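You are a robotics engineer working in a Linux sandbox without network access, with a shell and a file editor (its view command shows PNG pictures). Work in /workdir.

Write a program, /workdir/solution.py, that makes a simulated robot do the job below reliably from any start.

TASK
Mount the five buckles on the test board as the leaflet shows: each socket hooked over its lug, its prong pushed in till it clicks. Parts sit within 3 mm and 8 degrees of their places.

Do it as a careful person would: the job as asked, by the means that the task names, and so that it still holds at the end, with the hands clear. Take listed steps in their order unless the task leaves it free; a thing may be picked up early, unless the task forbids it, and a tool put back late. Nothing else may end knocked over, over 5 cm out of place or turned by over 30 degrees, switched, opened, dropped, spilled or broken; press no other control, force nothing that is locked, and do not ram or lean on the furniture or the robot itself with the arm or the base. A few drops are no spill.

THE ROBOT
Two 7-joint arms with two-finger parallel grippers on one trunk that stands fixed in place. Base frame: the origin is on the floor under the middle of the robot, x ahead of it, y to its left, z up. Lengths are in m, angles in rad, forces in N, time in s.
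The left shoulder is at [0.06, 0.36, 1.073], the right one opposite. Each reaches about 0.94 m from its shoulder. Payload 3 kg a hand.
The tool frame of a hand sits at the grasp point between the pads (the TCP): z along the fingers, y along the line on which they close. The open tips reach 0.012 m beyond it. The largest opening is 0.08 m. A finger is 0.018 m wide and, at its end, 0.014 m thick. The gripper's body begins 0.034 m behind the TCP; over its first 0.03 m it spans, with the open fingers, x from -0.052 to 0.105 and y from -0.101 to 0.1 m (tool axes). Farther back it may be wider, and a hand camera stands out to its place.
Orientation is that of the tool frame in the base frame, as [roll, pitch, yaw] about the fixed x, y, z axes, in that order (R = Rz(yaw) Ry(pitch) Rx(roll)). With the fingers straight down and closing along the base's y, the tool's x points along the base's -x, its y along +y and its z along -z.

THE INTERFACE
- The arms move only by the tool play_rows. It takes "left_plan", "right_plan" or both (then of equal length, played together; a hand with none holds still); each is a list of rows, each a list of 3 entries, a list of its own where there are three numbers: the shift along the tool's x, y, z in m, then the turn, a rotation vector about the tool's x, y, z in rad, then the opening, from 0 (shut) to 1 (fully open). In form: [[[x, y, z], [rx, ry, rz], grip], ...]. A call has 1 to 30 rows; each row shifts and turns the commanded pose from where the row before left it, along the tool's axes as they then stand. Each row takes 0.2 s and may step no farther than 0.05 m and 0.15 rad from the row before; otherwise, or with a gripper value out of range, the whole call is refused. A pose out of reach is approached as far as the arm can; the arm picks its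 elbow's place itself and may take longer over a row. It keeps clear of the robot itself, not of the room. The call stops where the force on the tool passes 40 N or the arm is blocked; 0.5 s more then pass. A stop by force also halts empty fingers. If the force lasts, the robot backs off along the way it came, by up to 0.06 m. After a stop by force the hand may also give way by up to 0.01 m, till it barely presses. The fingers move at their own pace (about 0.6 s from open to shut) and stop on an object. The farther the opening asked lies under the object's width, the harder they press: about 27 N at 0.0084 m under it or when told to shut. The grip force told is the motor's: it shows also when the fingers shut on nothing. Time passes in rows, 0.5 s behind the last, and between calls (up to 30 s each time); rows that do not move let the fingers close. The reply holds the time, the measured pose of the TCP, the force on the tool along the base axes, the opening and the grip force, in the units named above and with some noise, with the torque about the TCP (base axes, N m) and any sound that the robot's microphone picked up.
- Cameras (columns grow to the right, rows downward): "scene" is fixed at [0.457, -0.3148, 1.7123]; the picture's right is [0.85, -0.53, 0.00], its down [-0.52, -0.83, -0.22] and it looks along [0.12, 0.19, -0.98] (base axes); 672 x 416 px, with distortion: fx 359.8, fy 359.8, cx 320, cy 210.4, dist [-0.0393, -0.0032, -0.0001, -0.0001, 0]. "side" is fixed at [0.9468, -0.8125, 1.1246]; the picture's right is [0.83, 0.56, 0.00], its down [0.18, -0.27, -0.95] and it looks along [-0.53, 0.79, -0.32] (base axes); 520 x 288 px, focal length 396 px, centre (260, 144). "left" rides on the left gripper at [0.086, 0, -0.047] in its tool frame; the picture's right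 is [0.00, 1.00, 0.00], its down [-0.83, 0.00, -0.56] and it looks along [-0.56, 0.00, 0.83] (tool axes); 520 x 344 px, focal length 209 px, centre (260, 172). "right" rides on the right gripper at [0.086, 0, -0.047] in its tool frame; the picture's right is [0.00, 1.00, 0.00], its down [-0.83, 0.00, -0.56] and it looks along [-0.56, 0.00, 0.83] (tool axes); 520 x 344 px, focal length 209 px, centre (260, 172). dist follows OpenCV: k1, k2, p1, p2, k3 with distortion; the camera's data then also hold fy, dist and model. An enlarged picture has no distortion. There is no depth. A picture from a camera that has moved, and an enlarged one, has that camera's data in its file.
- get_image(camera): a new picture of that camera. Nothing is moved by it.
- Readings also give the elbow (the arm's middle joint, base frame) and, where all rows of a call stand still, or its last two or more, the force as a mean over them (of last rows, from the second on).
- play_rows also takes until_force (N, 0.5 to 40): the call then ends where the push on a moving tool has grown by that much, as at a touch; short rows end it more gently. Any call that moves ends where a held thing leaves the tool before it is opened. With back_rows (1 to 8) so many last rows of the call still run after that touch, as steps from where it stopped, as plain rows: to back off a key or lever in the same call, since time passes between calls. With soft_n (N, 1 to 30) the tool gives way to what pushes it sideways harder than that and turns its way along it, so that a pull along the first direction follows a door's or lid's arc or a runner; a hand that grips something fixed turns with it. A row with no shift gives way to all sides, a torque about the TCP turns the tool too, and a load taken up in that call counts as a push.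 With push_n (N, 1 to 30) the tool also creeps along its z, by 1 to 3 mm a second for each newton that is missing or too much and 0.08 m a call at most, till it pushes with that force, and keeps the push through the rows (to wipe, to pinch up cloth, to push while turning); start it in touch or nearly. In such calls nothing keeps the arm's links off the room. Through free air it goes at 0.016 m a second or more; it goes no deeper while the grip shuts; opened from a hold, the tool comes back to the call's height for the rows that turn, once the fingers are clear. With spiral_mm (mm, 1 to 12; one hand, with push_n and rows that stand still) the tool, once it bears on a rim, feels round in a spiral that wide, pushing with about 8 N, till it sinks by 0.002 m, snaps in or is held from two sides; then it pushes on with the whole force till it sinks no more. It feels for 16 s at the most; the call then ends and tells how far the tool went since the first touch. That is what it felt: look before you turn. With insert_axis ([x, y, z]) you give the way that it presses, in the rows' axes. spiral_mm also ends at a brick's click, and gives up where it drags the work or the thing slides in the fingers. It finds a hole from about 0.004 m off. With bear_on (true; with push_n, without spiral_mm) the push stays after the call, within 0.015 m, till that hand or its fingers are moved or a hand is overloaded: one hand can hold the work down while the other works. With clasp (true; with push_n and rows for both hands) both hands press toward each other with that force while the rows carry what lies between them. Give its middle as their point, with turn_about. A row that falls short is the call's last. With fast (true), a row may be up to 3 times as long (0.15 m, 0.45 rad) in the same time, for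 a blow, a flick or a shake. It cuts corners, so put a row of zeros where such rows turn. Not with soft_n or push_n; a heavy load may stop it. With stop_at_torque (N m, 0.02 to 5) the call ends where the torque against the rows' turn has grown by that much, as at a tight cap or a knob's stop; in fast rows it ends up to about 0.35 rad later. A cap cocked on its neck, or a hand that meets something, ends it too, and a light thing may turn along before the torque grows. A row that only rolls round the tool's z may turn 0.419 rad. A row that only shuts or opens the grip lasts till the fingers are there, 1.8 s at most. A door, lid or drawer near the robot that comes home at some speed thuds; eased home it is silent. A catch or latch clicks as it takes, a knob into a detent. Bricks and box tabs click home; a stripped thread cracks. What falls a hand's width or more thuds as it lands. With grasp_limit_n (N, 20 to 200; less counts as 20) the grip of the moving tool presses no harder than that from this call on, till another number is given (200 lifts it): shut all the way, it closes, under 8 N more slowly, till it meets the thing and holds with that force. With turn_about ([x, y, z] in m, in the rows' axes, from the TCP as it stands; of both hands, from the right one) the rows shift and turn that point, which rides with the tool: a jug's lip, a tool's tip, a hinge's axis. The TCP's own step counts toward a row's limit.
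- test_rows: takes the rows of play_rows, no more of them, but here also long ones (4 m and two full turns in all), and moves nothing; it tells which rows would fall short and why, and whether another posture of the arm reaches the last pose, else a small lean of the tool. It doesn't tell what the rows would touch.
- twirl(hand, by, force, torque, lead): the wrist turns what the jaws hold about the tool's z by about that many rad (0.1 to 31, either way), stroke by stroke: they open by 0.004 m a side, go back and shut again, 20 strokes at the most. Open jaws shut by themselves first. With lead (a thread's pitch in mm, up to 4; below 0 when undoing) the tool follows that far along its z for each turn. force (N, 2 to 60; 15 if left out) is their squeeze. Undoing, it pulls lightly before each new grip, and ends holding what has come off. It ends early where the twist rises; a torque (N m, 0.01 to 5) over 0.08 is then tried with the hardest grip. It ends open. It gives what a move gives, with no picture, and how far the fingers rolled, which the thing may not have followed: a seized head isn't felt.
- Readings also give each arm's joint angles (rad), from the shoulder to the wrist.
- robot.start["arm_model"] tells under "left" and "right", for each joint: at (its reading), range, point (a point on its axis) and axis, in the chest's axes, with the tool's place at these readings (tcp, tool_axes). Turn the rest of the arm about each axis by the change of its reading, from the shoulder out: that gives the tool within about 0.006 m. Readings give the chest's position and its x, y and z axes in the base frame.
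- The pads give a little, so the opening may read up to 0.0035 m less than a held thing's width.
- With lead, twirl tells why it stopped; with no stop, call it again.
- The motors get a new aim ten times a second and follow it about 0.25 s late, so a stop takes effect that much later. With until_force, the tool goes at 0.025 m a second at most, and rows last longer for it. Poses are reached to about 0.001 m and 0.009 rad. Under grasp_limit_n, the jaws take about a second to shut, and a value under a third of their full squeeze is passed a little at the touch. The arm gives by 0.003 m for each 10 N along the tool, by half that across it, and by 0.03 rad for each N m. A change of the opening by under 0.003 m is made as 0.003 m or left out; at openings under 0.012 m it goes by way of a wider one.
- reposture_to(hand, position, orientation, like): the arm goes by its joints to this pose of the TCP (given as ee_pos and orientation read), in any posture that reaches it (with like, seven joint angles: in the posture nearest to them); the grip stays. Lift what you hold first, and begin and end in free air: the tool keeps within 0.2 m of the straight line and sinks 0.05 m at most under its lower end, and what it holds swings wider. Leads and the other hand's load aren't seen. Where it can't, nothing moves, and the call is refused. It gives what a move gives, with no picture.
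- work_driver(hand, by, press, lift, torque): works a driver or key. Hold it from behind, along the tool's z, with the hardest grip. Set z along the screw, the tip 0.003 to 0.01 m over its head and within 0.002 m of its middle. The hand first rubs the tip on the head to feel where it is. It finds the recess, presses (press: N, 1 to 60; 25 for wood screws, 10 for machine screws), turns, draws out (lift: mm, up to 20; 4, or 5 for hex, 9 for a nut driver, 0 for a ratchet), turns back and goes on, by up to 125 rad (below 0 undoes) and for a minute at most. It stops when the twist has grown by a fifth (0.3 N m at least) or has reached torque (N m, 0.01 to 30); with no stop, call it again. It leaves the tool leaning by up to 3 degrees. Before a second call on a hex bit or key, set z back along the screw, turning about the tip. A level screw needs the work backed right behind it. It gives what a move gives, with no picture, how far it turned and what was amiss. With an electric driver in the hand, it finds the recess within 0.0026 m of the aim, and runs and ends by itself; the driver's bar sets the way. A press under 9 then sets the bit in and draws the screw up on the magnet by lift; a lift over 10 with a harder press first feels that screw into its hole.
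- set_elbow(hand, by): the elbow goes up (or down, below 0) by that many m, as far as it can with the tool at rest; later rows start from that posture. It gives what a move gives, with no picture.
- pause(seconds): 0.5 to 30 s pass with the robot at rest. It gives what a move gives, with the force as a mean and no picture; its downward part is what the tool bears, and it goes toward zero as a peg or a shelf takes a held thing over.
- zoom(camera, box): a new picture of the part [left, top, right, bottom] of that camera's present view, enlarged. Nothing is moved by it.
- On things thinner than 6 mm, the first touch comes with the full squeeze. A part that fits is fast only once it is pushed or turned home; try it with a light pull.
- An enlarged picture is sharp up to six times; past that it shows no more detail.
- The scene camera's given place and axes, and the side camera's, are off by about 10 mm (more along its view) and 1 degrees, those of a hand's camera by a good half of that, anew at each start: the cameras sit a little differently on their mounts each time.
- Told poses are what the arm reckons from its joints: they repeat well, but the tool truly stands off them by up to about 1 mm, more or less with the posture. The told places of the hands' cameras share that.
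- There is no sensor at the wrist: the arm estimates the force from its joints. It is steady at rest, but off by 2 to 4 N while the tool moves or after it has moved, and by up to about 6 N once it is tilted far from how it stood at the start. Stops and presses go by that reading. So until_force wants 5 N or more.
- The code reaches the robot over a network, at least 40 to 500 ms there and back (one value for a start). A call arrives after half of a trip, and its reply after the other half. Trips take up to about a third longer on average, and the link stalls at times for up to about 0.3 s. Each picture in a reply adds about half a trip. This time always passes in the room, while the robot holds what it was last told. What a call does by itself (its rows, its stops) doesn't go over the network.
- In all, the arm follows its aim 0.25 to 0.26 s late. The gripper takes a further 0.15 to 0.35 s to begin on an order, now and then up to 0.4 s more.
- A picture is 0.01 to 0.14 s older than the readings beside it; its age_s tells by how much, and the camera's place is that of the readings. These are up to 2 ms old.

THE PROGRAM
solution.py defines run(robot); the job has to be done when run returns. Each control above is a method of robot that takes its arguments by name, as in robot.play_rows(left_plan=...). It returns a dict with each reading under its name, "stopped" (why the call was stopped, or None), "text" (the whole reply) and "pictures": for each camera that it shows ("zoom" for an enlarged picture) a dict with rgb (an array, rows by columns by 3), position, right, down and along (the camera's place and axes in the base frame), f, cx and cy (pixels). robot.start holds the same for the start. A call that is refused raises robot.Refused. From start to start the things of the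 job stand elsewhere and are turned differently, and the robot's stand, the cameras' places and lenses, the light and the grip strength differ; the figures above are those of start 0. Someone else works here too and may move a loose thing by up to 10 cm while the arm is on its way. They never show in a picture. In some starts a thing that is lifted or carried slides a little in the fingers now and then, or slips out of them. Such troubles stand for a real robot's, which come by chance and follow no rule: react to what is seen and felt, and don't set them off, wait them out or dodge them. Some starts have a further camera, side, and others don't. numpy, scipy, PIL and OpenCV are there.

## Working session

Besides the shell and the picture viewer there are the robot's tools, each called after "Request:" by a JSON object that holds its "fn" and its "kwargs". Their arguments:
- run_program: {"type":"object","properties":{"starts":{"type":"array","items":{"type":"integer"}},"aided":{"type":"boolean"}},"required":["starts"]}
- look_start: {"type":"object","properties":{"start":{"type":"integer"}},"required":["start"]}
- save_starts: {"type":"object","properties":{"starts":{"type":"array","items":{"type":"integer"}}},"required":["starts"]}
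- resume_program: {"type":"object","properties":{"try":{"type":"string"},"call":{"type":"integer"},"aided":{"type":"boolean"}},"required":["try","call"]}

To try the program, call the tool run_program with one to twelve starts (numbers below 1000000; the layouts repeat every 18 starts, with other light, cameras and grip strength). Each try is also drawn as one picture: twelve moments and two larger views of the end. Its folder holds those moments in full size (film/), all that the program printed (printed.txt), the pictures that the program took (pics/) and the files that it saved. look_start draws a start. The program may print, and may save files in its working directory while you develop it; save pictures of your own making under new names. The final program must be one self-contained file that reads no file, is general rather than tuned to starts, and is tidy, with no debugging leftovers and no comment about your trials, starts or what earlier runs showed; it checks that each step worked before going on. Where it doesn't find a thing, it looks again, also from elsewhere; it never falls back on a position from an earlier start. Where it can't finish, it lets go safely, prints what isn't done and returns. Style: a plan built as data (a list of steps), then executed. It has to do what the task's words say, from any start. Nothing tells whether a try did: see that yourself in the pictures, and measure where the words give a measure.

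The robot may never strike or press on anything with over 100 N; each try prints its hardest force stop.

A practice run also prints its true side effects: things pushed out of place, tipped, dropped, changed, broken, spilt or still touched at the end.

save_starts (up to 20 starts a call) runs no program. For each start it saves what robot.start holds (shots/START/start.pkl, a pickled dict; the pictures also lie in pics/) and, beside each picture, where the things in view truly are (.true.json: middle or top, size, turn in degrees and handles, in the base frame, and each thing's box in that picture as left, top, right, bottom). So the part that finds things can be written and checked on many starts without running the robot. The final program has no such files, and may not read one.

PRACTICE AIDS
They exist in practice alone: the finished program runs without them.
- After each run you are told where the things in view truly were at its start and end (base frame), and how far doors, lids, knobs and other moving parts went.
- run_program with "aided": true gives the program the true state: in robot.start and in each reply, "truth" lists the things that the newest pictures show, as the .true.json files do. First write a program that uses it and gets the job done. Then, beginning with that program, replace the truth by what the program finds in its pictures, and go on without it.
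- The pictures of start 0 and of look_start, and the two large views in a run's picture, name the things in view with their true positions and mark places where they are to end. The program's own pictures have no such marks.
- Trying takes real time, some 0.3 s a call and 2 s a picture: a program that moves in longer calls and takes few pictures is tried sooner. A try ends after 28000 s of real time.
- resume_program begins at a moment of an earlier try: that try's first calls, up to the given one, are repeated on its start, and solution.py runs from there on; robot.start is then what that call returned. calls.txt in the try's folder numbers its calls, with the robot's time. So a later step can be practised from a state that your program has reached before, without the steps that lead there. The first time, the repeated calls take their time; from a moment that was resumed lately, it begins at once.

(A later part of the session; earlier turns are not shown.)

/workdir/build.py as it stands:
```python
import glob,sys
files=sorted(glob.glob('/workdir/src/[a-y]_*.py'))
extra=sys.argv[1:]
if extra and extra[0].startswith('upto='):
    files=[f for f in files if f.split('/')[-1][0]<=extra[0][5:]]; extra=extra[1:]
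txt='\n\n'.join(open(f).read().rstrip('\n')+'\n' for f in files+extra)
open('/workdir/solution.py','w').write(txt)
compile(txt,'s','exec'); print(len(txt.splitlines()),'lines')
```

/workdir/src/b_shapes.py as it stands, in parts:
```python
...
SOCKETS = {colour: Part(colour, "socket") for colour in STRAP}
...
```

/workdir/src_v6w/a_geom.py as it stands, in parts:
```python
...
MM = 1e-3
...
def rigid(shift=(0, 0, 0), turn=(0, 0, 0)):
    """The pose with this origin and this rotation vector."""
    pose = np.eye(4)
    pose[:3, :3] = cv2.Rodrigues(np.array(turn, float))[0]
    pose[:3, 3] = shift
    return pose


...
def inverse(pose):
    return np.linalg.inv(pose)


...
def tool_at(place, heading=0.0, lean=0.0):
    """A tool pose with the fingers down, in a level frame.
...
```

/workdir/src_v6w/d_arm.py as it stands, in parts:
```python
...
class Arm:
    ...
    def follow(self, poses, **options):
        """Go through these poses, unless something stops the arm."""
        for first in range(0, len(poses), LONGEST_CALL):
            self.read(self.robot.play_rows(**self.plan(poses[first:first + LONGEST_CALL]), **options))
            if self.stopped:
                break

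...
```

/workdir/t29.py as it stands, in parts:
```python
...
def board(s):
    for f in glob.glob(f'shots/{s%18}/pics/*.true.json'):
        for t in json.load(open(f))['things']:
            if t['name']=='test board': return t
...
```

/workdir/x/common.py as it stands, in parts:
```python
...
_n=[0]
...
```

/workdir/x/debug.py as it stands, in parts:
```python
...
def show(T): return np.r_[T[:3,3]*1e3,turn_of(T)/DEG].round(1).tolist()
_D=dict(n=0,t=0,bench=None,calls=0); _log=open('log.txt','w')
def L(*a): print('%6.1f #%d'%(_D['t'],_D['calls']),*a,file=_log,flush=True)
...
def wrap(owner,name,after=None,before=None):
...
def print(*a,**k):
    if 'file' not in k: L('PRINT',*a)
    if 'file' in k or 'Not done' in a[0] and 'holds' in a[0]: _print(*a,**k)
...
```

Request:
{"fn": "run_program", "kwargs": {"starts": [1025,1010,1015]}}

```text
start 1025: the program ran to its end; ended at 734 s after 509 calls; force stops 0; side effects: none; picture: runs/053_start1025/film.png
truly, at the start (base frame, m): buckle socket middle [0.276, 0.139, 0.726], turned 23.0 degrees; buckle socket middle [0.369, 0.166, 0.726], turned 8.0 degrees; buckle socket middle [0.294, 0.347, 0.726], turned -6.0 degrees; buckle socket middle [0.474, 0.14, 0.726], turned 20.0 degrees; buckle socket middle [0.303, 0.282, 0.727], turned -1.0 degrees; buckle prong middle [0.722, 0.171, 0.726], turned -1.0 degrees; buckle prong middle [0.577, 0.142, 0.726], turned 14.0 degrees; buckle prong middle [0.773, 0.159, 0.726], turned -3.0 degrees; buckle prong middle [0.784, 0.372, 0.726], turned -15.0 degrees; buckle prong middle [0.757, 0.258, 0.727], turned -17.0 degrees; light switch rocker middle [0.4, 0.684, 1.193], turned to 7.0 degrees (shut -7.0, open 7.0); leaflet middle [0.561,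 0.563, 0.853], turned 3.0 degrees; bearing block middle [0.855, 0.15, 0.743], turned 6.0 degrees; test board middle [0.515, 0.305, 0.736], turned 0.0 degrees; bearing block middle [0.855, 0.215, 0.743], turned 14.0 degrees; bearing block middle [0.915, 0.15, 0.743], turned -9.0 degrees
truly, at the end (base frame, m): buckle socket middle [0.387, 0.35, 0.742], turned 0.0 degrees; buckle socket middle [0.439, 0.348, 0.742], turned -1.0 degrees; buckle socket middle [0.497, 0.346, 0.742], turned 0.0 degrees; buckle socket middle [0.56, 0.344, 0.742], turned 0.0 degrees; buckle socket middle [0.632, 0.341, 0.743], turned 0.0 degrees; buckle prong middle [0.387, 0.331, 0.742], turned 0.0 degrees; buckle prong middle [0.439, 0.329, 0.742], turned -1.0 degrees; buckle prong middle [0.497, 0.328, 0.742], turned 0.0 degrees; buckle prong middle [0.56, 0.325, 0.742], turned 0.0 degrees; buckle prong middle [0.632, 0.322, 0.743], turned 0.0 degrees; light switch rocker middle [0.4, 0.684, 1.193], turned to 7.0 degrees (shut -7.0, open 7.0); leaflet middle [0.561, 0.563, 0.853], turned 3.0 degrees; test board middle [0.515, 0.306, 0.736], turned 0.0 degrees
truly, parts that move: light switch rocker turns from -7 (shut) to 7 (open) degrees: 7 at the start, 7 to 7 on the way, 7 at the end; door lever turns from 0 (shut) to 40 (open) degrees: -0 at the start, -0 to -0 on the way, -0 at the end

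start 1010: the program ran to its end; ended at 796 s after 485 calls; force stops 0; side effects: none; picture: runs/053_start1010/film.png
truly, at the start (base frame, m): buckle socket middle [0.284, -0.096, 0.726], turned -30.0 degrees; buckle socket middle [0.36, -0.178, 0.726], turned -62.0 degrees; buckle socket middle [0.477, 0.065, 0.726], turned -25.0 degrees; buckle socket middle [0.433, -0.243, 0.726], turned -75.0 degrees; buckle socket middle [0.423, -0.01, 0.727], turned -31.0 degrees; buckle prong middle [0.546, -0.364, 0.726], turned -54.0 degrees; buckle prong middle [0.525, -0.278, 0.726], turned -52.0 degrees; buckle prong middle [0.626, -0.396, 0.726], turned -6.0 degrees; buckle prong middle [0.812, -0.279, 0.726], turned -23.0 degrees; buckle prong middle [0.743, -0.331, 0.727], turned -61.0 degrees; test board middle [0.58, -0.148, 0.736], turned -45.0 degrees; leaflet middle [0.753, 0.045, 0.853], turned -49.0 degrees; bearing block middle [0.711, -0.499, 0.743], turned -39.0 degrees
truly, at the end (base frame, m): buckle socket middle [0.52, -0.027, 0.742], turned -45.0 degrees; buckle socket middle [0.556, -0.065, 0.742], turned -45.0 degrees; buckle socket middle [0.595, -0.107, 0.742], turned -45.0 degrees; buckle socket middle [0.638, -0.153, 0.742], turned -46.0 degrees; buckle socket middle [0.686, -0.206, 0.743], turned -45.0 degrees; buckle prong middle [0.507, -0.04, 0.742], turned -45.0 degrees; buckle prong middle [0.542, -0.078, 0.742], turned -45.0 degrees; buckle prong middle [0.582, -0.12, 0.742], turned -45.0 degrees; buckle prong middle [0.625, -0.166, 0.742], turned -46.0 degrees; buckle prong middle [0.673, -0.219, 0.743], turned -45.0 degrees; door middle [0.334, 0.687, 0.999], turned to 0.0 degrees (shut 0.0, open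 100.0)
truly, parts that move: door turns from 0 (shut) to 100 (open) degrees: 0 at the start, 0 to 0 on the way, 0 at the end

start 1015: the program ran to its end; ended at 732 s after 485 calls; force stops 0; side effects: none; picture: runs/053_start1015/film.png
truly, at the start (base frame, m): buckle socket middle [0.362, 0.038, 0.726], turned -18.0 degrees; buckle socket middle [0.411, -0.083, 0.726], turned -77.0 degrees; buckle socket middle [0.493, 0.173, 0.726], turned -32.0 degrees; buckle socket middle [0.483, -0.152, 0.726], turned -56.0 degrees; buckle socket middle [0.442, 0.118, 0.727], turned -42.0 degrees; buckle prong middle [0.595, -0.226, 0.726], turned -77.0 degrees; buckle prong middle [0.547, -0.18, 0.726], turned -29.0 degrees; buckle prong middle [0.634, -0.301, 0.726], turned -55.0 degrees; buckle prong middle [0.831, -0.214, 0.726], turned -25.0 degrees; buckle prong middle [0.759, -0.256, 0.727], turned -52.0 degrees; light switch rocker middle [0.802, 0.307, 1.193], turned to 7.0 degrees (shut -7.0, open 7.0); leaflet middle [0.744, 0.148, 0.853], turned -41.0 degrees; test board middle [0.615, -0.042, 0.736], turned -45.0 degrees; door lever middle [0.573, 0.589, 1.021], turned to -0.0 degrees (shut 0.0, open 40.0); bearing block middle [0.746, -0.392, 0.743], turned -39.0 degrees; bearing block middle [0.792, -0.346, 0.743], turned -31.0 degrees
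truly, at the end (base frame, m): buckle socket middle [0.555, 0.079, 0.742], turned -45.0 degrees; buckle socket middle [0.591, 0.041, 0.742], turned -46.0 degrees; buckle socket middle [0.63, 0.0, 0.742], turned -45.0 degrees; buckle socket middle [0.673, -0.047, 0.742], turned -45.0 degrees; buckle socket middle [0.723, -0.099, 0.743], turned -45.0 degrees; buckle prong middle [0.542, 0.065, 0.742], turned -45.0 degrees; buckle prong middle [0.577, 0.028, 0.742], turned -46.0 degrees; buckle prong middle [0.617, -0.013, 0.742], turned -45.0 degrees; buckle prong middle [0.66, -0.06, 0.742], turned -45.0 degrees; buckle prong middle [0.709, -0.113, 0.743], turned -45.0 degrees; door lever middle [0.573, 0.589, 1.021], turned to -0.0 degrees (shut 0.0, open 40.0); light switch rocker middle [0.802, 0.307, 1.193], turned to 7.0 degrees (shut -7.0, open 7.0)
truly, parts that move: light switch rocker turns from -7 (shut) to 7 (open) degrees: 7 at the start, 7 to 7 on the way, 7 at the end; door lever turns from 0 (shut) to 40 (open) degrees: -0 at the start, -0 to -0 on the way, -0 at the end
```

```bash
cd /workdir && for r in runs/053_*; do echo == $r; grep -E "FORCED|HEARD|PRINT|buckle moved|socket moved|SURVEY|SQUEEZE" $r/log.txt | awk '/FORCED/{p=1} p' | cut -c1-150 | head -n -5; done
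```

```text
== runs/053_start1010
 341.6 #199 FORCED OFFSET 7.0
 348.9 #203 PRINT green prong, push it in till it clicks: the green prong catches on its socket
 356.0 #207 SURVEY
 394.0 #232   lying green socket moved [-0.3, 0.2, -0.0, -0.0, -0.0, 1.4] at [-18.4, 21.4, -0.0, -0.0, -0.0, 1.4] 0.84 ov 48
 414.5 #246    HEARD snap
 422.0 #252   lying buckle moved [-0.3, 0.2, 0.0, 0.0, 0.0, -0.1] at [-18.8, 21.5, 0.0, 0.0, 0.0, -0.1] 0.93 ov 50
 460.1 #275 FORCED OFFSET 4.0
 469.6 #281    HEARD snap
 478.3 #288   lying buckle moved [-0.6, 0.2, 0.0, 0.0, -0.0, -0.3] at [-76.6, 24.8, 0.0, 0.0, -0.0, -0.3] 0.96 ov 55
 517.5 #311 FORCED OFFSET -5.5
 524.8 #315 PRINT red prong, push it in till it clicks: the red prong catches on its socket
 531.5 #319 SURVEY
 568.8 #342   lying red socket moved [0.0, 0.9, -0.0, -0.0, 0.0, -0.8] at [-128.6, 28.2, -0.0, -0.0, 0.0, -0.8] 0.77 ov 63
 587.7 #355    HEARD snap
 596.1 #362   lying buckle moved [0.5, -0.0, 0.0, 0.0, 0.0, 0.3] at [-128.0, 27.8, 0.0, 0.0, 0.0, 0.3] 0.94 ov 65
 637.8 #385 FORCED OFFSET -6
 645.3 #389 PRINT black prong, push it in till it clicks: the black prong catches on its socket
 652.2 #393 SURVEY
 688.8 #416   lying black socket moved [-0.4, 0.4, -0.0, 0.0, 0.0, -1.5] at [114.8, 11.8, -0.0, 0.0, 0.0, -1.7] 0.84 ov 72
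 709.1 #429    HEARD snap
 717.5 #436   lying buckle moved [-0.6, -0.5, 0.0, 0.0, 0.0, -0.0] at [115.4, 11.1, 0.0, 0.0, 0.0, -0.0] 0.90 ov 74
 756.2 #459 FORCED OFFSET -3.2
 768.6 #467    HEARD snap
 777.4 #474   lying buckle moved [-1.0, 0.2, 0.0, 0.0, 0.0, -0.9] at [44.0, 17.0, 0.0, 0.0, 0.0, -0.9] 0.92 ov 79
== runs/053_start1015
 265.2 #166 FORCED OFFSET 7.0
 272.0 #170 PRINT green prong, push it in till it clicks: the green prong catches on its socket
 278.6 #174 SURVEY
 313.0 #199   lying green socket moved [0.4, -0.4, -0.0, -0.0, -0.0, 2.2] at [-17.6, 21.1, -0.0, -0.0, -0.0, 2.2] 0.90 ov 40
 331.6 #213    HEARD snap
 338.4 #219   lying buckle moved [-0.5, 0.2, 0.0, 0.0, 0.0, -0.4] at [-19.0, 21.5, 0.0, 0.0, 0.0, -0.4] 0.96 ov 42
 372.1 #242 FORCED OFFSET 4.0
 380.8 #248    HEARD snap
 388.5 #255   lying buckle moved [-0.8, -0.3, 0.0, 0.0, -0.0, -0.6] at [-76.8, 24.3, 0.0, 0.0, -0.0, -0.6] 0.95 ov 47
 424.8 #278 FORCED OFFSET -5.5
 431.6 #282 PRINT red prong, push it in till it clicks: the red prong catches on its socket
 438.2 #286 SURVEY
 471.7 #309   lying red socket moved [-0.8, -0.2, -0.0, -0.0, -0.0, -1.6] at [-128.6, 28.0, -0.0, -0.0, -0.0, -1.5] 0.89 ov 55
 487.9 #321    HEARD snap
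 495.6 #328   lying buckle moved [0.7, -0.8, 0.0, 0.0, 0.0, 0.2] at [-127.8, 27.0, 0.0, 0.0, 0.0, 0.2] 0.94 ov 57
 533.9 #351 FORCED OFFSET -6
 540.7 #355 PRINT black prong, push it in till it clicks: the black prong catches on its socket
 547.2 #359 SURVEY
 581.4 #382   lying black socket moved [-0.5, 0.5, -0.0, -0.0, 0.0, -0.4] at [116.2, 12.3, -0.0, -0.0, -0.0, -0.4] 0.86 ov 64
 599.8 #395    HEARD snap
 606.8 #401   lying buckle moved [0.4, 0.2, -0.0, 0.0, 0.0, -0.1] at [116.4, 11.7, -0.0, 0.0, 0.0, -0.1] 0.92 ov 66
 645.1 #424 FORCED OFFSET -3.2
 651.8 #428 PRINT blue prong, push it in till it clicks: the blue prong catches on its socket
 658.4 #432 SURVEY
 688.5 #453   lying blue socket moved [0.3, 0.8, -0.0, -0.0, 0.0, 0.0] at [45.5, 17.4, -0.0, -0.0, 0.0, -0.4] 0.86 ov 72
 707.5 #467    HEARD snap
 715.4 #474   lying buckle moved [-0.6, -0.2, -0.0, 0.0, 0.0, -0.4] at [44.4, 16.6, -0.0, 0.0, 0.0, -0.4] 0.95 ov 74
== runs/053_start1025
 382.7 #256 FORCED OFFSET 7.0
 391.1 #259 PRINT green prong, push it in till it clicks: the green prong catches on its socket
 397.1 #263 SURVEY
 433.0 #290   lying green socket moved [-1.5, 1.4, -0.0, -0.0, -0.0, -1.7] at [-19.8, 22.5, -0.0, -0.0, -0.0, -1.8] 0.86 ov 58
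 448.3 #302    HEARD snap
 454.5 #308   lying buckle moved [-0.0, 1.0, -0.0, -0.0, 0.0, -0.0] at [-18.5, 22.3, -0.0, -0.0, 0.0, -0.0] 0.93 ov 60
 489.9 #331 FORCED OFFSET 4.0
 498.6 #338    HEARD snap
 505.0 #344   lying buckle moved [-1.0, 1.2, 0.0, 0.0, -0.0, -0.4] at [-77.0, 25.7, 0.0, 0.0, -0.0, -0.4] 0.96 ov 65
 541.3 #368 FORCED OFFSET -5.5
 551.4 #377    HEARD snap
 558.2 #384   lying buckle moved [0.3, 2.1, 0.0, 0.0, -0.0, -0.3] at [-128.2, 29.9, 0.0, 0.0, -0.0, -0.3] 0.94 ov 70
 596.9 #408 FORCED OFFSET -6
 603.8 #412 PRINT black prong, push it in till it clicks: the black prong catches on its socket
 609.8 #416 SURVEY
 640.1 #439   lying black socket moved [-0.5, 1.2, -0.0, -0.0, -0.0, -1.0] at [115.7, 12.9, -0.0, -0.0, -0.0, -1.1] 0.82 ov 78
 658.0 #454    HEARD snap
 665.2 #461   lying buckle moved [0.6, 1.5, -0.0, -0.0, 0.0, 0.0] at [116.6, 13.1, -0.0, -0.0, 0.0, 0.0] 0.90 ov 80
 702.0 #484 FORCED OFFSET -3.2
 711.4 #491    HEARD snap
 718.6 #498   lying buckle moved [0.3, 1.9, 0.0, 0.0, 0.0, -0.2] at [45.3, 18.6, 0.0, 0.0, 0.0, -0.2] 0.93 ov 85
```

```bash
cd /workdir && python3 - <<'E'
import glob,re
from collections import Counter
C=Counter()
for f in sorted(glob.glob('runs/03[5-9]*/log.txt')+glob.glob('runs/04[0-7]*/log.txt')):
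    last=None
    for l in open(f):
        m=re.match(r'\s*[\d.]+ #(\d+)\s+jaws 0.0',l)
        if m: last=int(m.group(1))
        m=re.match(r'\s*[\d.]+ #(\d+)\s+press (.*)',l)
        if m and last is not None:
            n=int(m.group(1))-last; C[n]+=1
            if n>2: print(f[5:20],n,m.group(2))
            last=None
print(C)
E
grep -c "catches" runs/053_*/log.txt; sed -n '/FORCED OFFSET 7/,+8p' runs/053_start1025/log.txt | cut -c1-160
```

```text
Counter({2: 290, 1: 2})
runs/053_start1010/log.txt:3
runs/053_start1015/log.txt:4
runs/053_start1025/log.txt:2
 382.7 #256 FORCED OFFSET 7.0
 391.1 #259 PRINT green prong, push it in till it clicks: the green prong catches on its socket
 393.4 #261    lower left 18.5 off [-0.2 -0.2] F [-0.4  0.4  1. ] True
 394.7 #262    jaws 41.6 -> 41.6
 397.1 #263 STEP ('green socket', 'see that it is still on its lug', 0)
 397.1 #263 SURVEY
 401.1 #264       Q l [ 0.778  0.072 -0.489  2.04   0.347  1.187  1.021] elbow [0.155 0.321 1.383] aside -0.011 twist 118 slack 0.213 err 1.1 0.3
 402.1 #267   anyhow red prong [207.3, -130.7, -16.0, -0.0, -0.0, -1.5] 0.97 ov 52
 402.1 #268   anyhow yellow prong [61.9, -161.6, -16.0, 0.0, -0.0, 13.7] 0.97 ov 53
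```

```bash
cd /workdir && cat > x/mishaps.py <<'E'
_ph=press_home; _n=[0]
def press_home(arm,ahead,room):
    _n[0]+=1
    if _n[0]==1: L('FORCED no press'); return
    if _n[0]==3:
        L('FORCED shove'); start=arm.pose
        for _ in range(25):
            if (arm.pose-start)[:3,3]@ahead>7*MM or -arm.force@ahead>34: break
            arm.follow([rigid(1.5*MM*ahead)@arm.pose]); L('  shove',((arm.pose-start)[:3,3]@ahead*1e3).round(1),(arm.force@ahead).round(1))
    _ph(arm,ahead,room)
def _fake(r,b):
    if not _D.get('faked'):
        _D['faked']=1; b.places[SOCKETS['blue']]=b.board@SOCKETS['blue'].seat; L('FORCED blue socket believed hooked')
wrap(Bench,'survey',_fake)
wrap(Bench,'check_board',lambda r,b,v:L('board now',show(b.board)))
wrap(G,'choose_squeeze',lambda r,b,p,pose:L('  SQUEEZE',p.name,r and (show(r.hold@inverse(tool_at((0,0,0)))),r.jaws)))
E
python3 build.py x/debug.py x/mishaps.py
```

```text
1899 lines
```

Request:
{"fn": "run_program", "kwargs": {"starts": [1009,1014]}}

```text
start 1009: the program ran to its end; ended at 2598 s after 1874 calls; force stops 0; side effects: none; picture: runs/054_start1009/film.png
truly, at the start (base frame, m): buckle socket middle [0.372, 0.009, 0.726], turned -3.0 degrees; buckle socket middle [0.437, -0.066, 0.726], turned -56.0 degrees; buckle socket middle [0.593, 0.265, 0.726], turned -60.0 degrees; buckle socket middle [0.533, -0.086, 0.726], turned -63.0 degrees; buckle socket middle [0.446, 0.108, 0.727], turned -24.0 degrees; buckle prong middle [0.704, -0.227, 0.726], turned -78.0 degrees; buckle prong middle [0.569, -0.18, 0.726], turned -51.0 degrees; buckle prong middle [0.755, -0.275, 0.726], turned -29.0 degrees; buckle prong middle [0.855, -0.139, 0.726], turned -24.0 degrees; buckle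 prong middle [0.801, -0.209, 0.727], turned -63.0 degrees; leaflet middle [0.854, 0.124, 0.853], turned -40.0 degrees; test board middle [0.651, -0.007, 0.736], turned -45.0 degrees; bearing block middle [0.781, -0.357, 0.743], turned -39.0 degrees; bearing block middle [0.827, -0.311, 0.743], turned -31.0 degrees; bearing block middle [0.824, -0.4, 0.743], turned -54.0 degrees
truly, at the end (base frame, m): buckle socket middle [0.633, 0.141, 0.742], turned -55.0 degrees; buckle socket middle [0.661, 0.096, 0.742], turned -56.0 degrees; buckle socket middle [0.693, 0.048, 0.742], turned -55.0 degrees; buckle socket middle [0.727, -0.006, 0.742], turned -55.0 degrees; buckle socket middle [0.765, -0.065, 0.743], turned -55.0 degrees; buckle prong middle [0.618, 0.13, 0.742], turned -55.0 degrees; buckle prong middle [0.646, 0.086, 0.742], turned -56.0 degrees; buckle prong middle [0.677, 0.037, 0.742], turned -55.0 degrees; buckle prong middle [0.712, -0.016, 0.742], turned -55.0 degrees; buckle prong middle [0.75, -0.076, 0.743], turned -55.0 degrees

start 1014: the program ran to its end; ended at 1057 s after 672 calls; force stops 0; side effects: none; picture: runs/054_start1014/film.png
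truly, at the start (base frame, m): buckle socket middle [0.308, -0.125, 0.726], turned -51.0 degrees; buckle socket middle [0.385, -0.164, 0.726], turned -65.0 degrees; buckle socket middle [0.491, 0.04, 0.726], turned -59.0 degrees; buckle socket middle [0.437, -0.242, 0.726], turned -67.0 degrees; buckle socket middle [0.411, 0.002, 0.727], turned -75.0 degrees; buckle prong middle [0.532, -0.343, 0.726], turned -34.0 degrees; buckle prong middle [0.51, -0.278, 0.726], turned -36.0 degrees; buckle prong middle [0.608, -0.384, 0.726], turned -34.0 degrees; buckle prong middle [0.768, -0.257, 0.726], turned -40.0 degrees; buckle prong middle [0.713, -0.34, 0.727], turned -41.0 degrees; leaflet middle [0.749, 0.05, 0.853], turned -41.0 degrees; test board middle [0.58, -0.148, 0.736], turned -45.0 degrees; bearing block middle [0.711, -0.499, 0.743], turned -39.0 degrees; bearing block middle [0.757, -0.453, 0.743], turned -31.0 degrees; light switch rocker middle [0.766, 0.2, 1.193], turned to 7.0 degrees (shut -7.0, open 7.0); bearing block middle [0.753, -0.541, 0.743], turned -54.0 degrees
truly, at the end (base frame, m): buckle socket middle [0.527, -0.021, 0.742], turned -47.0 degrees; buckle socket middle [0.562, -0.061, 0.742], turned -47.0 degrees; buckle socket middle [0.601, -0.104, 0.742], turned -47.0 degrees; buckle socket middle [0.642, -0.153, 0.742], turned -47.0 degrees; buckle socket middle [0.688, -0.205, 0.743], turned -46.0 degrees; buckle prong middle [0.513, -0.034, 0.742], turned -47.0 degrees; buckle prong middle [0.548, -0.074, 0.742], turned -47.0 degrees; buckle prong middle [0.587, -0.117, 0.742], turned -47.0 degrees; buckle prong middle [0.628, -0.165, 0.742], turned -47.0 degrees; buckle prong middle [0.675, -0.218, 0.743], turned -46.0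 degrees; door lever middle [0.538, 0.483, 1.021], turned to -0.0 degrees (shut 0.0, open 40.0); door middle [0.334, 0.687, 0.999], turned to 0.0 degrees (shut 0.0, open 100.0); light switch rocker middle [0.766, 0.2, 1.193], turned to 7.0 degrees (shut -7.0, open 7.0)
truly, parts that move: light switch rocker turns from -7 (shut) to 7 (open) degrees: 7 at the start, 7 to 7 on the way, 7 at the end; door lever turns from 0 (shut) to 40 (open) degrees: -0 at the start, -0 to -0 on the way, -0 at the end; door turns from 0 (shut) to 100 (open) degrees: 0 at the start, 0 to 0 on the way, 0 at the end
```

```bash
cd /workdir && for r in runs/054_start1014 runs/054_start1009; do echo == $r; grep -E "FORCED|HEARD|PRINT|buckle moved|board now|SQUEEZE|STEP" $r/log.txt | awk '/FORCED no/{p=1} p' | cut -c1-150 | head -75; done
```

```text
== runs/054_start1014
 248.3 #151 FORCED no press
 253.2 #153 PRINT green prong, push it in till it clicks: the green prong did not click
 260.0 #157 STEP ('green socket', 'see that it is still on its lug', 0)
 264.7 #160 board now [579.7, -149.6, 735.4, 0.0, 0.0, -45.1]
 296.2 #185 STEP ('green socket', 'see that it is still on its lug', 1)
 302.1 #187 STEP ('green prong', 'push it in till it clicks', 1)
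 315.5 #195   SQUEEZE green prong ([0.0, 7.8, 15.5, 0.0, 0.0, 90.0], np.float64(0.07372000000000001))
 333.1 #201    HEARD snap
 341.7 #206   lying buckle moved [0.7, 0.6, 0.0, 0.0, 0.0, 0.2] at [-17.8, 21.9, 0.0, 0.0, 0.0, 0.2] 0.92 ov 44
 341.7 #206 STEP ('yellow prong', 'lay it before its socket', 0)
 369.0 #223 STEP ('yellow prong', 'push it in till it clicks', 0)
 388.9 #236    HEARD snap
 397.2 #243   lying buckle moved [-0.5, 0.2, 0.0, 0.0, 0.0, -0.1] at [-76.5, 24.8, 0.0, 0.0, 0.0, -0.1] 0.89 ov 49
 397.2 #243 STEP ('red prong', 'lay it before its socket', 0)
 425.7 #260 STEP ('red prong', 'push it in till it clicks', 0)
 439.3 #268 FORCED shove
 443.0 #272    HEARD snap
 459.7 #287   lying buckle moved [1.1, 2.8, -0.0, -0.0, -0.0, -0.2] at [-127.4, 30.7, -0.0, -0.0, -0.0, -0.2] 0.95 ov 54
 459.7 #287 PRINT red prong, push it in till it clicks: the red buckle is not as it should be
 462.4 #289 STEP ('red socket', 'lay it where the jaws have room', 0)
 467.6 #292 board now [580.3, -148.5, 735.4, -0.0, -0.0, -45.6]
 521.8 #339 STEP ('red socket', 'hook it over its lug', 1)
 546.1 #343 PRINT red socket, hook it over its lug: the red socket is not where it was
 549.0 #345 STEP ('red socket', 'lay it where the jaws have room', 1)
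 559.0 #349 board now [580.3, -148.5, 735.4, -0.0, -0.0, -45.6]
 612.0 #395 STEP ('red socket', 'hook it over its lug', 2)
 635.5 #399 PRINT red socket, hook it over its lug: the red socket is not where it was
 638.3 #401 STEP ('red socket', 'get it to lie flat', 0)
 648.4 #405 board now [580.3, -148.5, 735.4, -0.0, -0.0, -45.6]
 676.0 #428 STEP ('red socket', 'see that it is still on its lug', 0)
 682.7 #430 STEP ('red prong', 'push it in till it clicks', 1)
 711.5 #454   lying buckle moved [1.2, 4.2, -0.0, 0.0, -0.0, -1.5] at [-127.3, 32.1, -0.0, 0.0, -0.0, -1.5] 0.96 ov 167
 711.5 #454 PRINT red prong, push it in till it clicks: the red buckle is not as it should be
 714.2 #456 STEP ('red socket', 'get it to lie flat', 1)
 719.4 #459 board now [581.7, -147.3, 735.4, -0.0, -0.0, -46.5]
 749.2 #483 STEP ('red socket', 'see that it is still on its lug', 1)
 755.7 #485 STEP ('red prong', 'push it in till it clicks', 2)
 782.8 #507   lying buckle moved [0.3, 2.9, -0.0, -0.0, -0.0, -0.8] at [-128.2, 30.8, -0.0, -0.0, -0.0, -0.8] 0.94 ov 179
 782.8 #507 STEP ('black prong', 'lay it before its socket', 0)
 810.9 #524 STEP ('black prong', 'push it in till it clicks', 0)
 831.6 #537    HEARD snap
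 840.1 #544   lying buckle moved [0.4, 1.2, 0.0, 0.0, -0.0, -0.0] at [116.4, 12.7, 0.0, 0.0, -0.0, -0.0] 0.87 ov 184
 840.1 #544 STEP ('blue prong', 'lay it before its socket', 0)
 866.8 #561 STEP ('blue prong', 'push it in till it clicks', 0)
 891.3 #575 PRINT blue prong, push it in till it clicks: the blue prong did not click
 898.3 #579 STEP ('blue socket', 'see that it is still on its lug', 0)
 903.1 #582 board now [583.2, -145.9, 735.4, -0.0, -0.0, -47.1]
 926.2 #599 STEP ('blue socket', 'see that it is still on its lug', 1)
 931.8 #601 PRINT blue socket, see that it is still on its lug: the blue socket is not where it was
 934.6 #603 STEP ('blue socket', 'lay it where the jaws have room', 0)
 939.6 #606 board now [583.2, -145.9, 735.4, -0.0, -0.0, -47.1]
 965.5 #624 STEP ('blue socket', 'hook it over its lug', 0)
 999.2 #642 STEP ('blue prong', 'push it in till it clicks', 1)
1013.0 #650   SQUEEZE blue prong ([0.0, 10.1, 15.5, 0.0, 0.0, 90.0], np.float64(0.07828399999999999))
1030.8 #656    HEARD snap
1039.5 #661   lying buckle moved [0.6, -0.2, -0.0, 0.0, -0.0, 0.2] at [45.6, 16.5, -0.0, 0.0, -0.0, 0.2] 0.92 ov 199
1039.5 #661 STEP ('red prong', 'see that its buckle still holds', 0)
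1042.1 #663   lying buckle moved [-0.0, -0.8, -0.0, 0.0, -0.0, -0.1] at [-128.5, 27.0, -0.0, 0.0, -0.0, -0.1] 0.96 ov 200
1042.1 #663 STEP ('yellow prong', 'see that its buckle still holds', 0)
1044.3 #665   lying buckle moved [-0.3, -0.7, 0.0, 0.0, -0.0, 0.0] at [-76.3, 23.8, 0.0, 0.0, -0.0, 0.0] 0.95 ov 201
1044.3 #665 STEP ('green prong', 'see that its buckle still holds', 0)
1046.2 #667   lying buckle moved [0.7, -0.1, 0.0, 0.0, -0.0, 0.5] at [-17.8, 21.2, 0.0, 0.0, -0.0, 0.5] 0.93 ov 202
1046.2 #667 STEP ('blue prong', 'see that its buckle still holds', 0)
1048.7 #669   lying buckle moved [0.5, -0.4, -0.0, 0.0, -0.0, 0.3] at [45.5, 16.3, -0.0, 0.0, -0.0, 0.3] 0.92 ov 203
1048.7 #669 STEP ('black prong', 'see that its buckle still holds', 0)
1051.1 #671   lying buckle moved [0.5, 0.2, -0.0, -0.0, -0.0, 0.6] at [116.5, 11.7, -0.0, -0.0, -0.0, 0.6] 0.89 ov 204
1051.1 #671 STEP None
1051.1 #671 STEP None
== runs/054_start1009
 262.8 #173 FORCED no press
 267.4 #175 PRINT green prong, push it in till it clicks: the green prong did not click
 273.4 #179 STEP ('green socket', 'see that it is still on its lug', 0)
 277.9 #182 board now [651.1, -6.7, 734.8, 0.0, 0.0, -45.0]
 298.8 #203 STEP ('green socket', 'see that it is still on its lug', 1)
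 304.4 #205 STEP ('green prong', 'push it in till it clicks', 1)
 316.1 #213   SQUEEZE green prong ([0.0, 7.8, 15.5, 0.0, 0.0, 90.0], np.float64(0.07372000000000001))
 333.1 #219    HEARD snap
 341.3 #224   lying buckle moved [0.8, 1.0, 0.0, 0.0, 0.0, 0.3] at [-17.7, 22.3, 0.0, 0.0, 0.0, 0.3] 0.87 ov 40
 341.3 #224 STEP ('yellow prong', 'lay it before its socket', 0)
 367.2 #241 STEP ('yellow prong', 'push it in till it clicks', 0)
 384.3 #254    HEARD snap
 389.9 #259   lying buckle moved [0.1, 0.7, 0.0, -0.0, -0.0, -0.1] at [-75.9, 25.3, 0.0, -0.0, -0.0, -0.1] 0.85 ov 45
 389.9 #259 STEP ('red prong', 'lay it before its socket', 0)
 416.6 #276 STEP ('red prong', 'push it in till it clicks', 0)
 429.0 #284 FORCED shove
 432.1 #288    HEARD snap
 443.8 #300   lying buckle moved [0.8, 5.6, 0.0, 0.0, 0.0, -0.5] at [-127.7, 33.4, 0.0, 0.0, 0.0, -0.5] 0.92 ov 50
 443.8 #300 PRINT red prong, push it in till it clicks: the red buckle is not as it should be
 446.0 #302 STEP ('red socket', 'lay it where the jaws have room', 0)
 450.9 #305 board now [652.5, -5.0, 734.8, 0.0, -0.0, -46.0]
 471.1 #325 STEP ('red socket', 'see that it is still on its lug', 0)
 477.3 #327 STEP ('red prong', 'push it in till it clicks', 1)
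 500.7 #349   lying buckle moved [1.0, 5.1, 0.0, 0.0, 0.0, -1.3] at [-127.5, 33.0, 0.0, 0.0, 0.0, -1.3] 0.87 ov 59
 500.7 #349 PRINT red prong, push it in till it clicks: the red buckle is not as it should be
 502.8 #351 STEP ('red socket', 'lay it where the jaws have room', 1)
 507.7 #354 board now [653.8, -3.7, 734.8, 0.0, -0.0, -46.8]
 527.7 #374 STEP ('red socket', 'see that it is still on its lug', 1)
 533.9 #376 STEP ('red prong', 'push it in till it clicks', 2)
 558.2 #399   lying buckle moved [0.6, 5.5, 0.0, 0.0, 0.0, -1.3] at [-127.9, 33.4, 0.0, 0.0, 0.0, -1.3] 0.92 ov 68
 558.2 #399 PRINT red prong, push it in till it clicks: the red buckle is not as it should be
 560.3 #401 STEP ('red socket', 'lay it where the jaws have room', 2)
 565.3 #404 board now [655.6, -2.2, 734.8, 0.0, -0.0, -47.8]
 606.3 #448 STEP ('red socket', 'hook it over its lug', 1)
 628.8 #452 PRINT red socket, hook it over its lug: the red socket is not where it was
 631.0 #454 STEP ('red socket', 'lay it where the jaws have room', 3)
 640.7 #458 board now [655.6, -2.2, 734.8, 0.0, -0.0, -47.8]
 679.8 #501 STEP ('red socket', 'hook it over its lug', 2)
 702.4 #505 PRINT red socket, hook it over its lug: the red socket is not where it was
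 704.6 #507 STEP ('red socket', 'get it to lie flat', 0)
 714.4 #511 board now [655.6, -2.2, 734.8, 0.0, -0.0, -47.8]
 734.3 #531 STEP ('red socket', 'see that it is still on its lug', 2)
 740.5 #533 STEP ('red prong', 'push it in till it clicks', 3)
 764.0 #555   lying buckle moved [0.2, 5.7, 0.0, 0.0, 0.0, -1.2] at [-128.3, 33.5, 0.0, 0.0, 0.0, -1.2] 0.93 ov 171
 764.0 #555 PRINT red prong, push it in till it clicks: the red buckle is not as it should be
 766.1 #557 STEP ('red socket', 'get it to lie flat', 1)
 771.0 #560 board now [657.5, -0.1, 734.8, 0.0, -0.0, -48.8]
 809.9 #603 STEP ('red socket', 'get it to lie flat', 2)
 848.4 #614 STEP ('red socket', 'lay it where the jaws have room', 4)
 858.5 #618 board now [657.5, -0.1, 734.8, 0.0, -0.0, -48.8]
 902.8 #666 STEP ('red socket', 'lay it where the jaws have room', 5)
 902.8 #666 PRINT red socket, lay it where the jaws have room: the red socket cannot be got at
 918.8 #668 STEP ('red socket', 'lay it where the jaws have room', 6)
 922.1 #671 board now [657.5, -0.1, 734.8, 0.0, -0.0, -48.8]
 961.8 #714 STEP ('red socket', 'hook it over its lug', 3)
1011.2 #734 STEP ('red prong', 'get it to lie flat', 0)
1021.2 #738 PRINT red prong, get it to lie flat: the jaws missed the red prong
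1024.3 #740 STEP ('red prong', 'lay it before its socket', 1)
1030.8 #743 board now [657.5, -0.1, 734.8, 0.0, -0.0, -48.8]
1050.2 #762 STEP ('red socket', 'see that it is still on its lug', 3)
1056.4 #764 STEP ('red prong', 'push it in till it clicks', 4)
1079.7 #786   lying buckle moved [0.7, 4.0, 0.0, 0.0, 0.0, -0.7] at [-127.8, 31.9, 0.0, 0.0, 0.0, -0.7] 0.94 ov 323
1079.7 #786 PRINT red prong, push it in till it clicks: the red buckle is not as it should be
1081.8 #788 STEP ('red socket', 'lay it where the jaws have room', 7)
1086.7 #791 board now [659.0, 1.1, 734.8, 0.0, -0.0, -49.6]
1126.3 #834 STEP ('red socket', 'hook it over its lug', 4)
1153.9 #839 PRINT red socket, hook it over its lug: the red socket is not where it was
1156.0 #841 STEP ('red socket', 'get it to lie flat', 3)
1165.3 #845 board now [659.0, 1.1, 734.8, 0.0, -0.0, -49.6]
1207.3 #889 STEP ('red socket', 'get it to lie flat', 4)
1248.6 #900 STEP ('red socket', 'lay it where the jaws have room', 8)
1258.3 #904 board now [659.0, 1.1, 734.8, 0.0, -0.0, -49.6]
1279.5 #925 STEP ('red socket', 'hook it over its lug', 5)
1317.9 #945 STEP ('red prong', 'get it to lie flat', 1)
1327.7 #949 PRINT red prong, get it to lie flat: the jaws missed the red prong
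```

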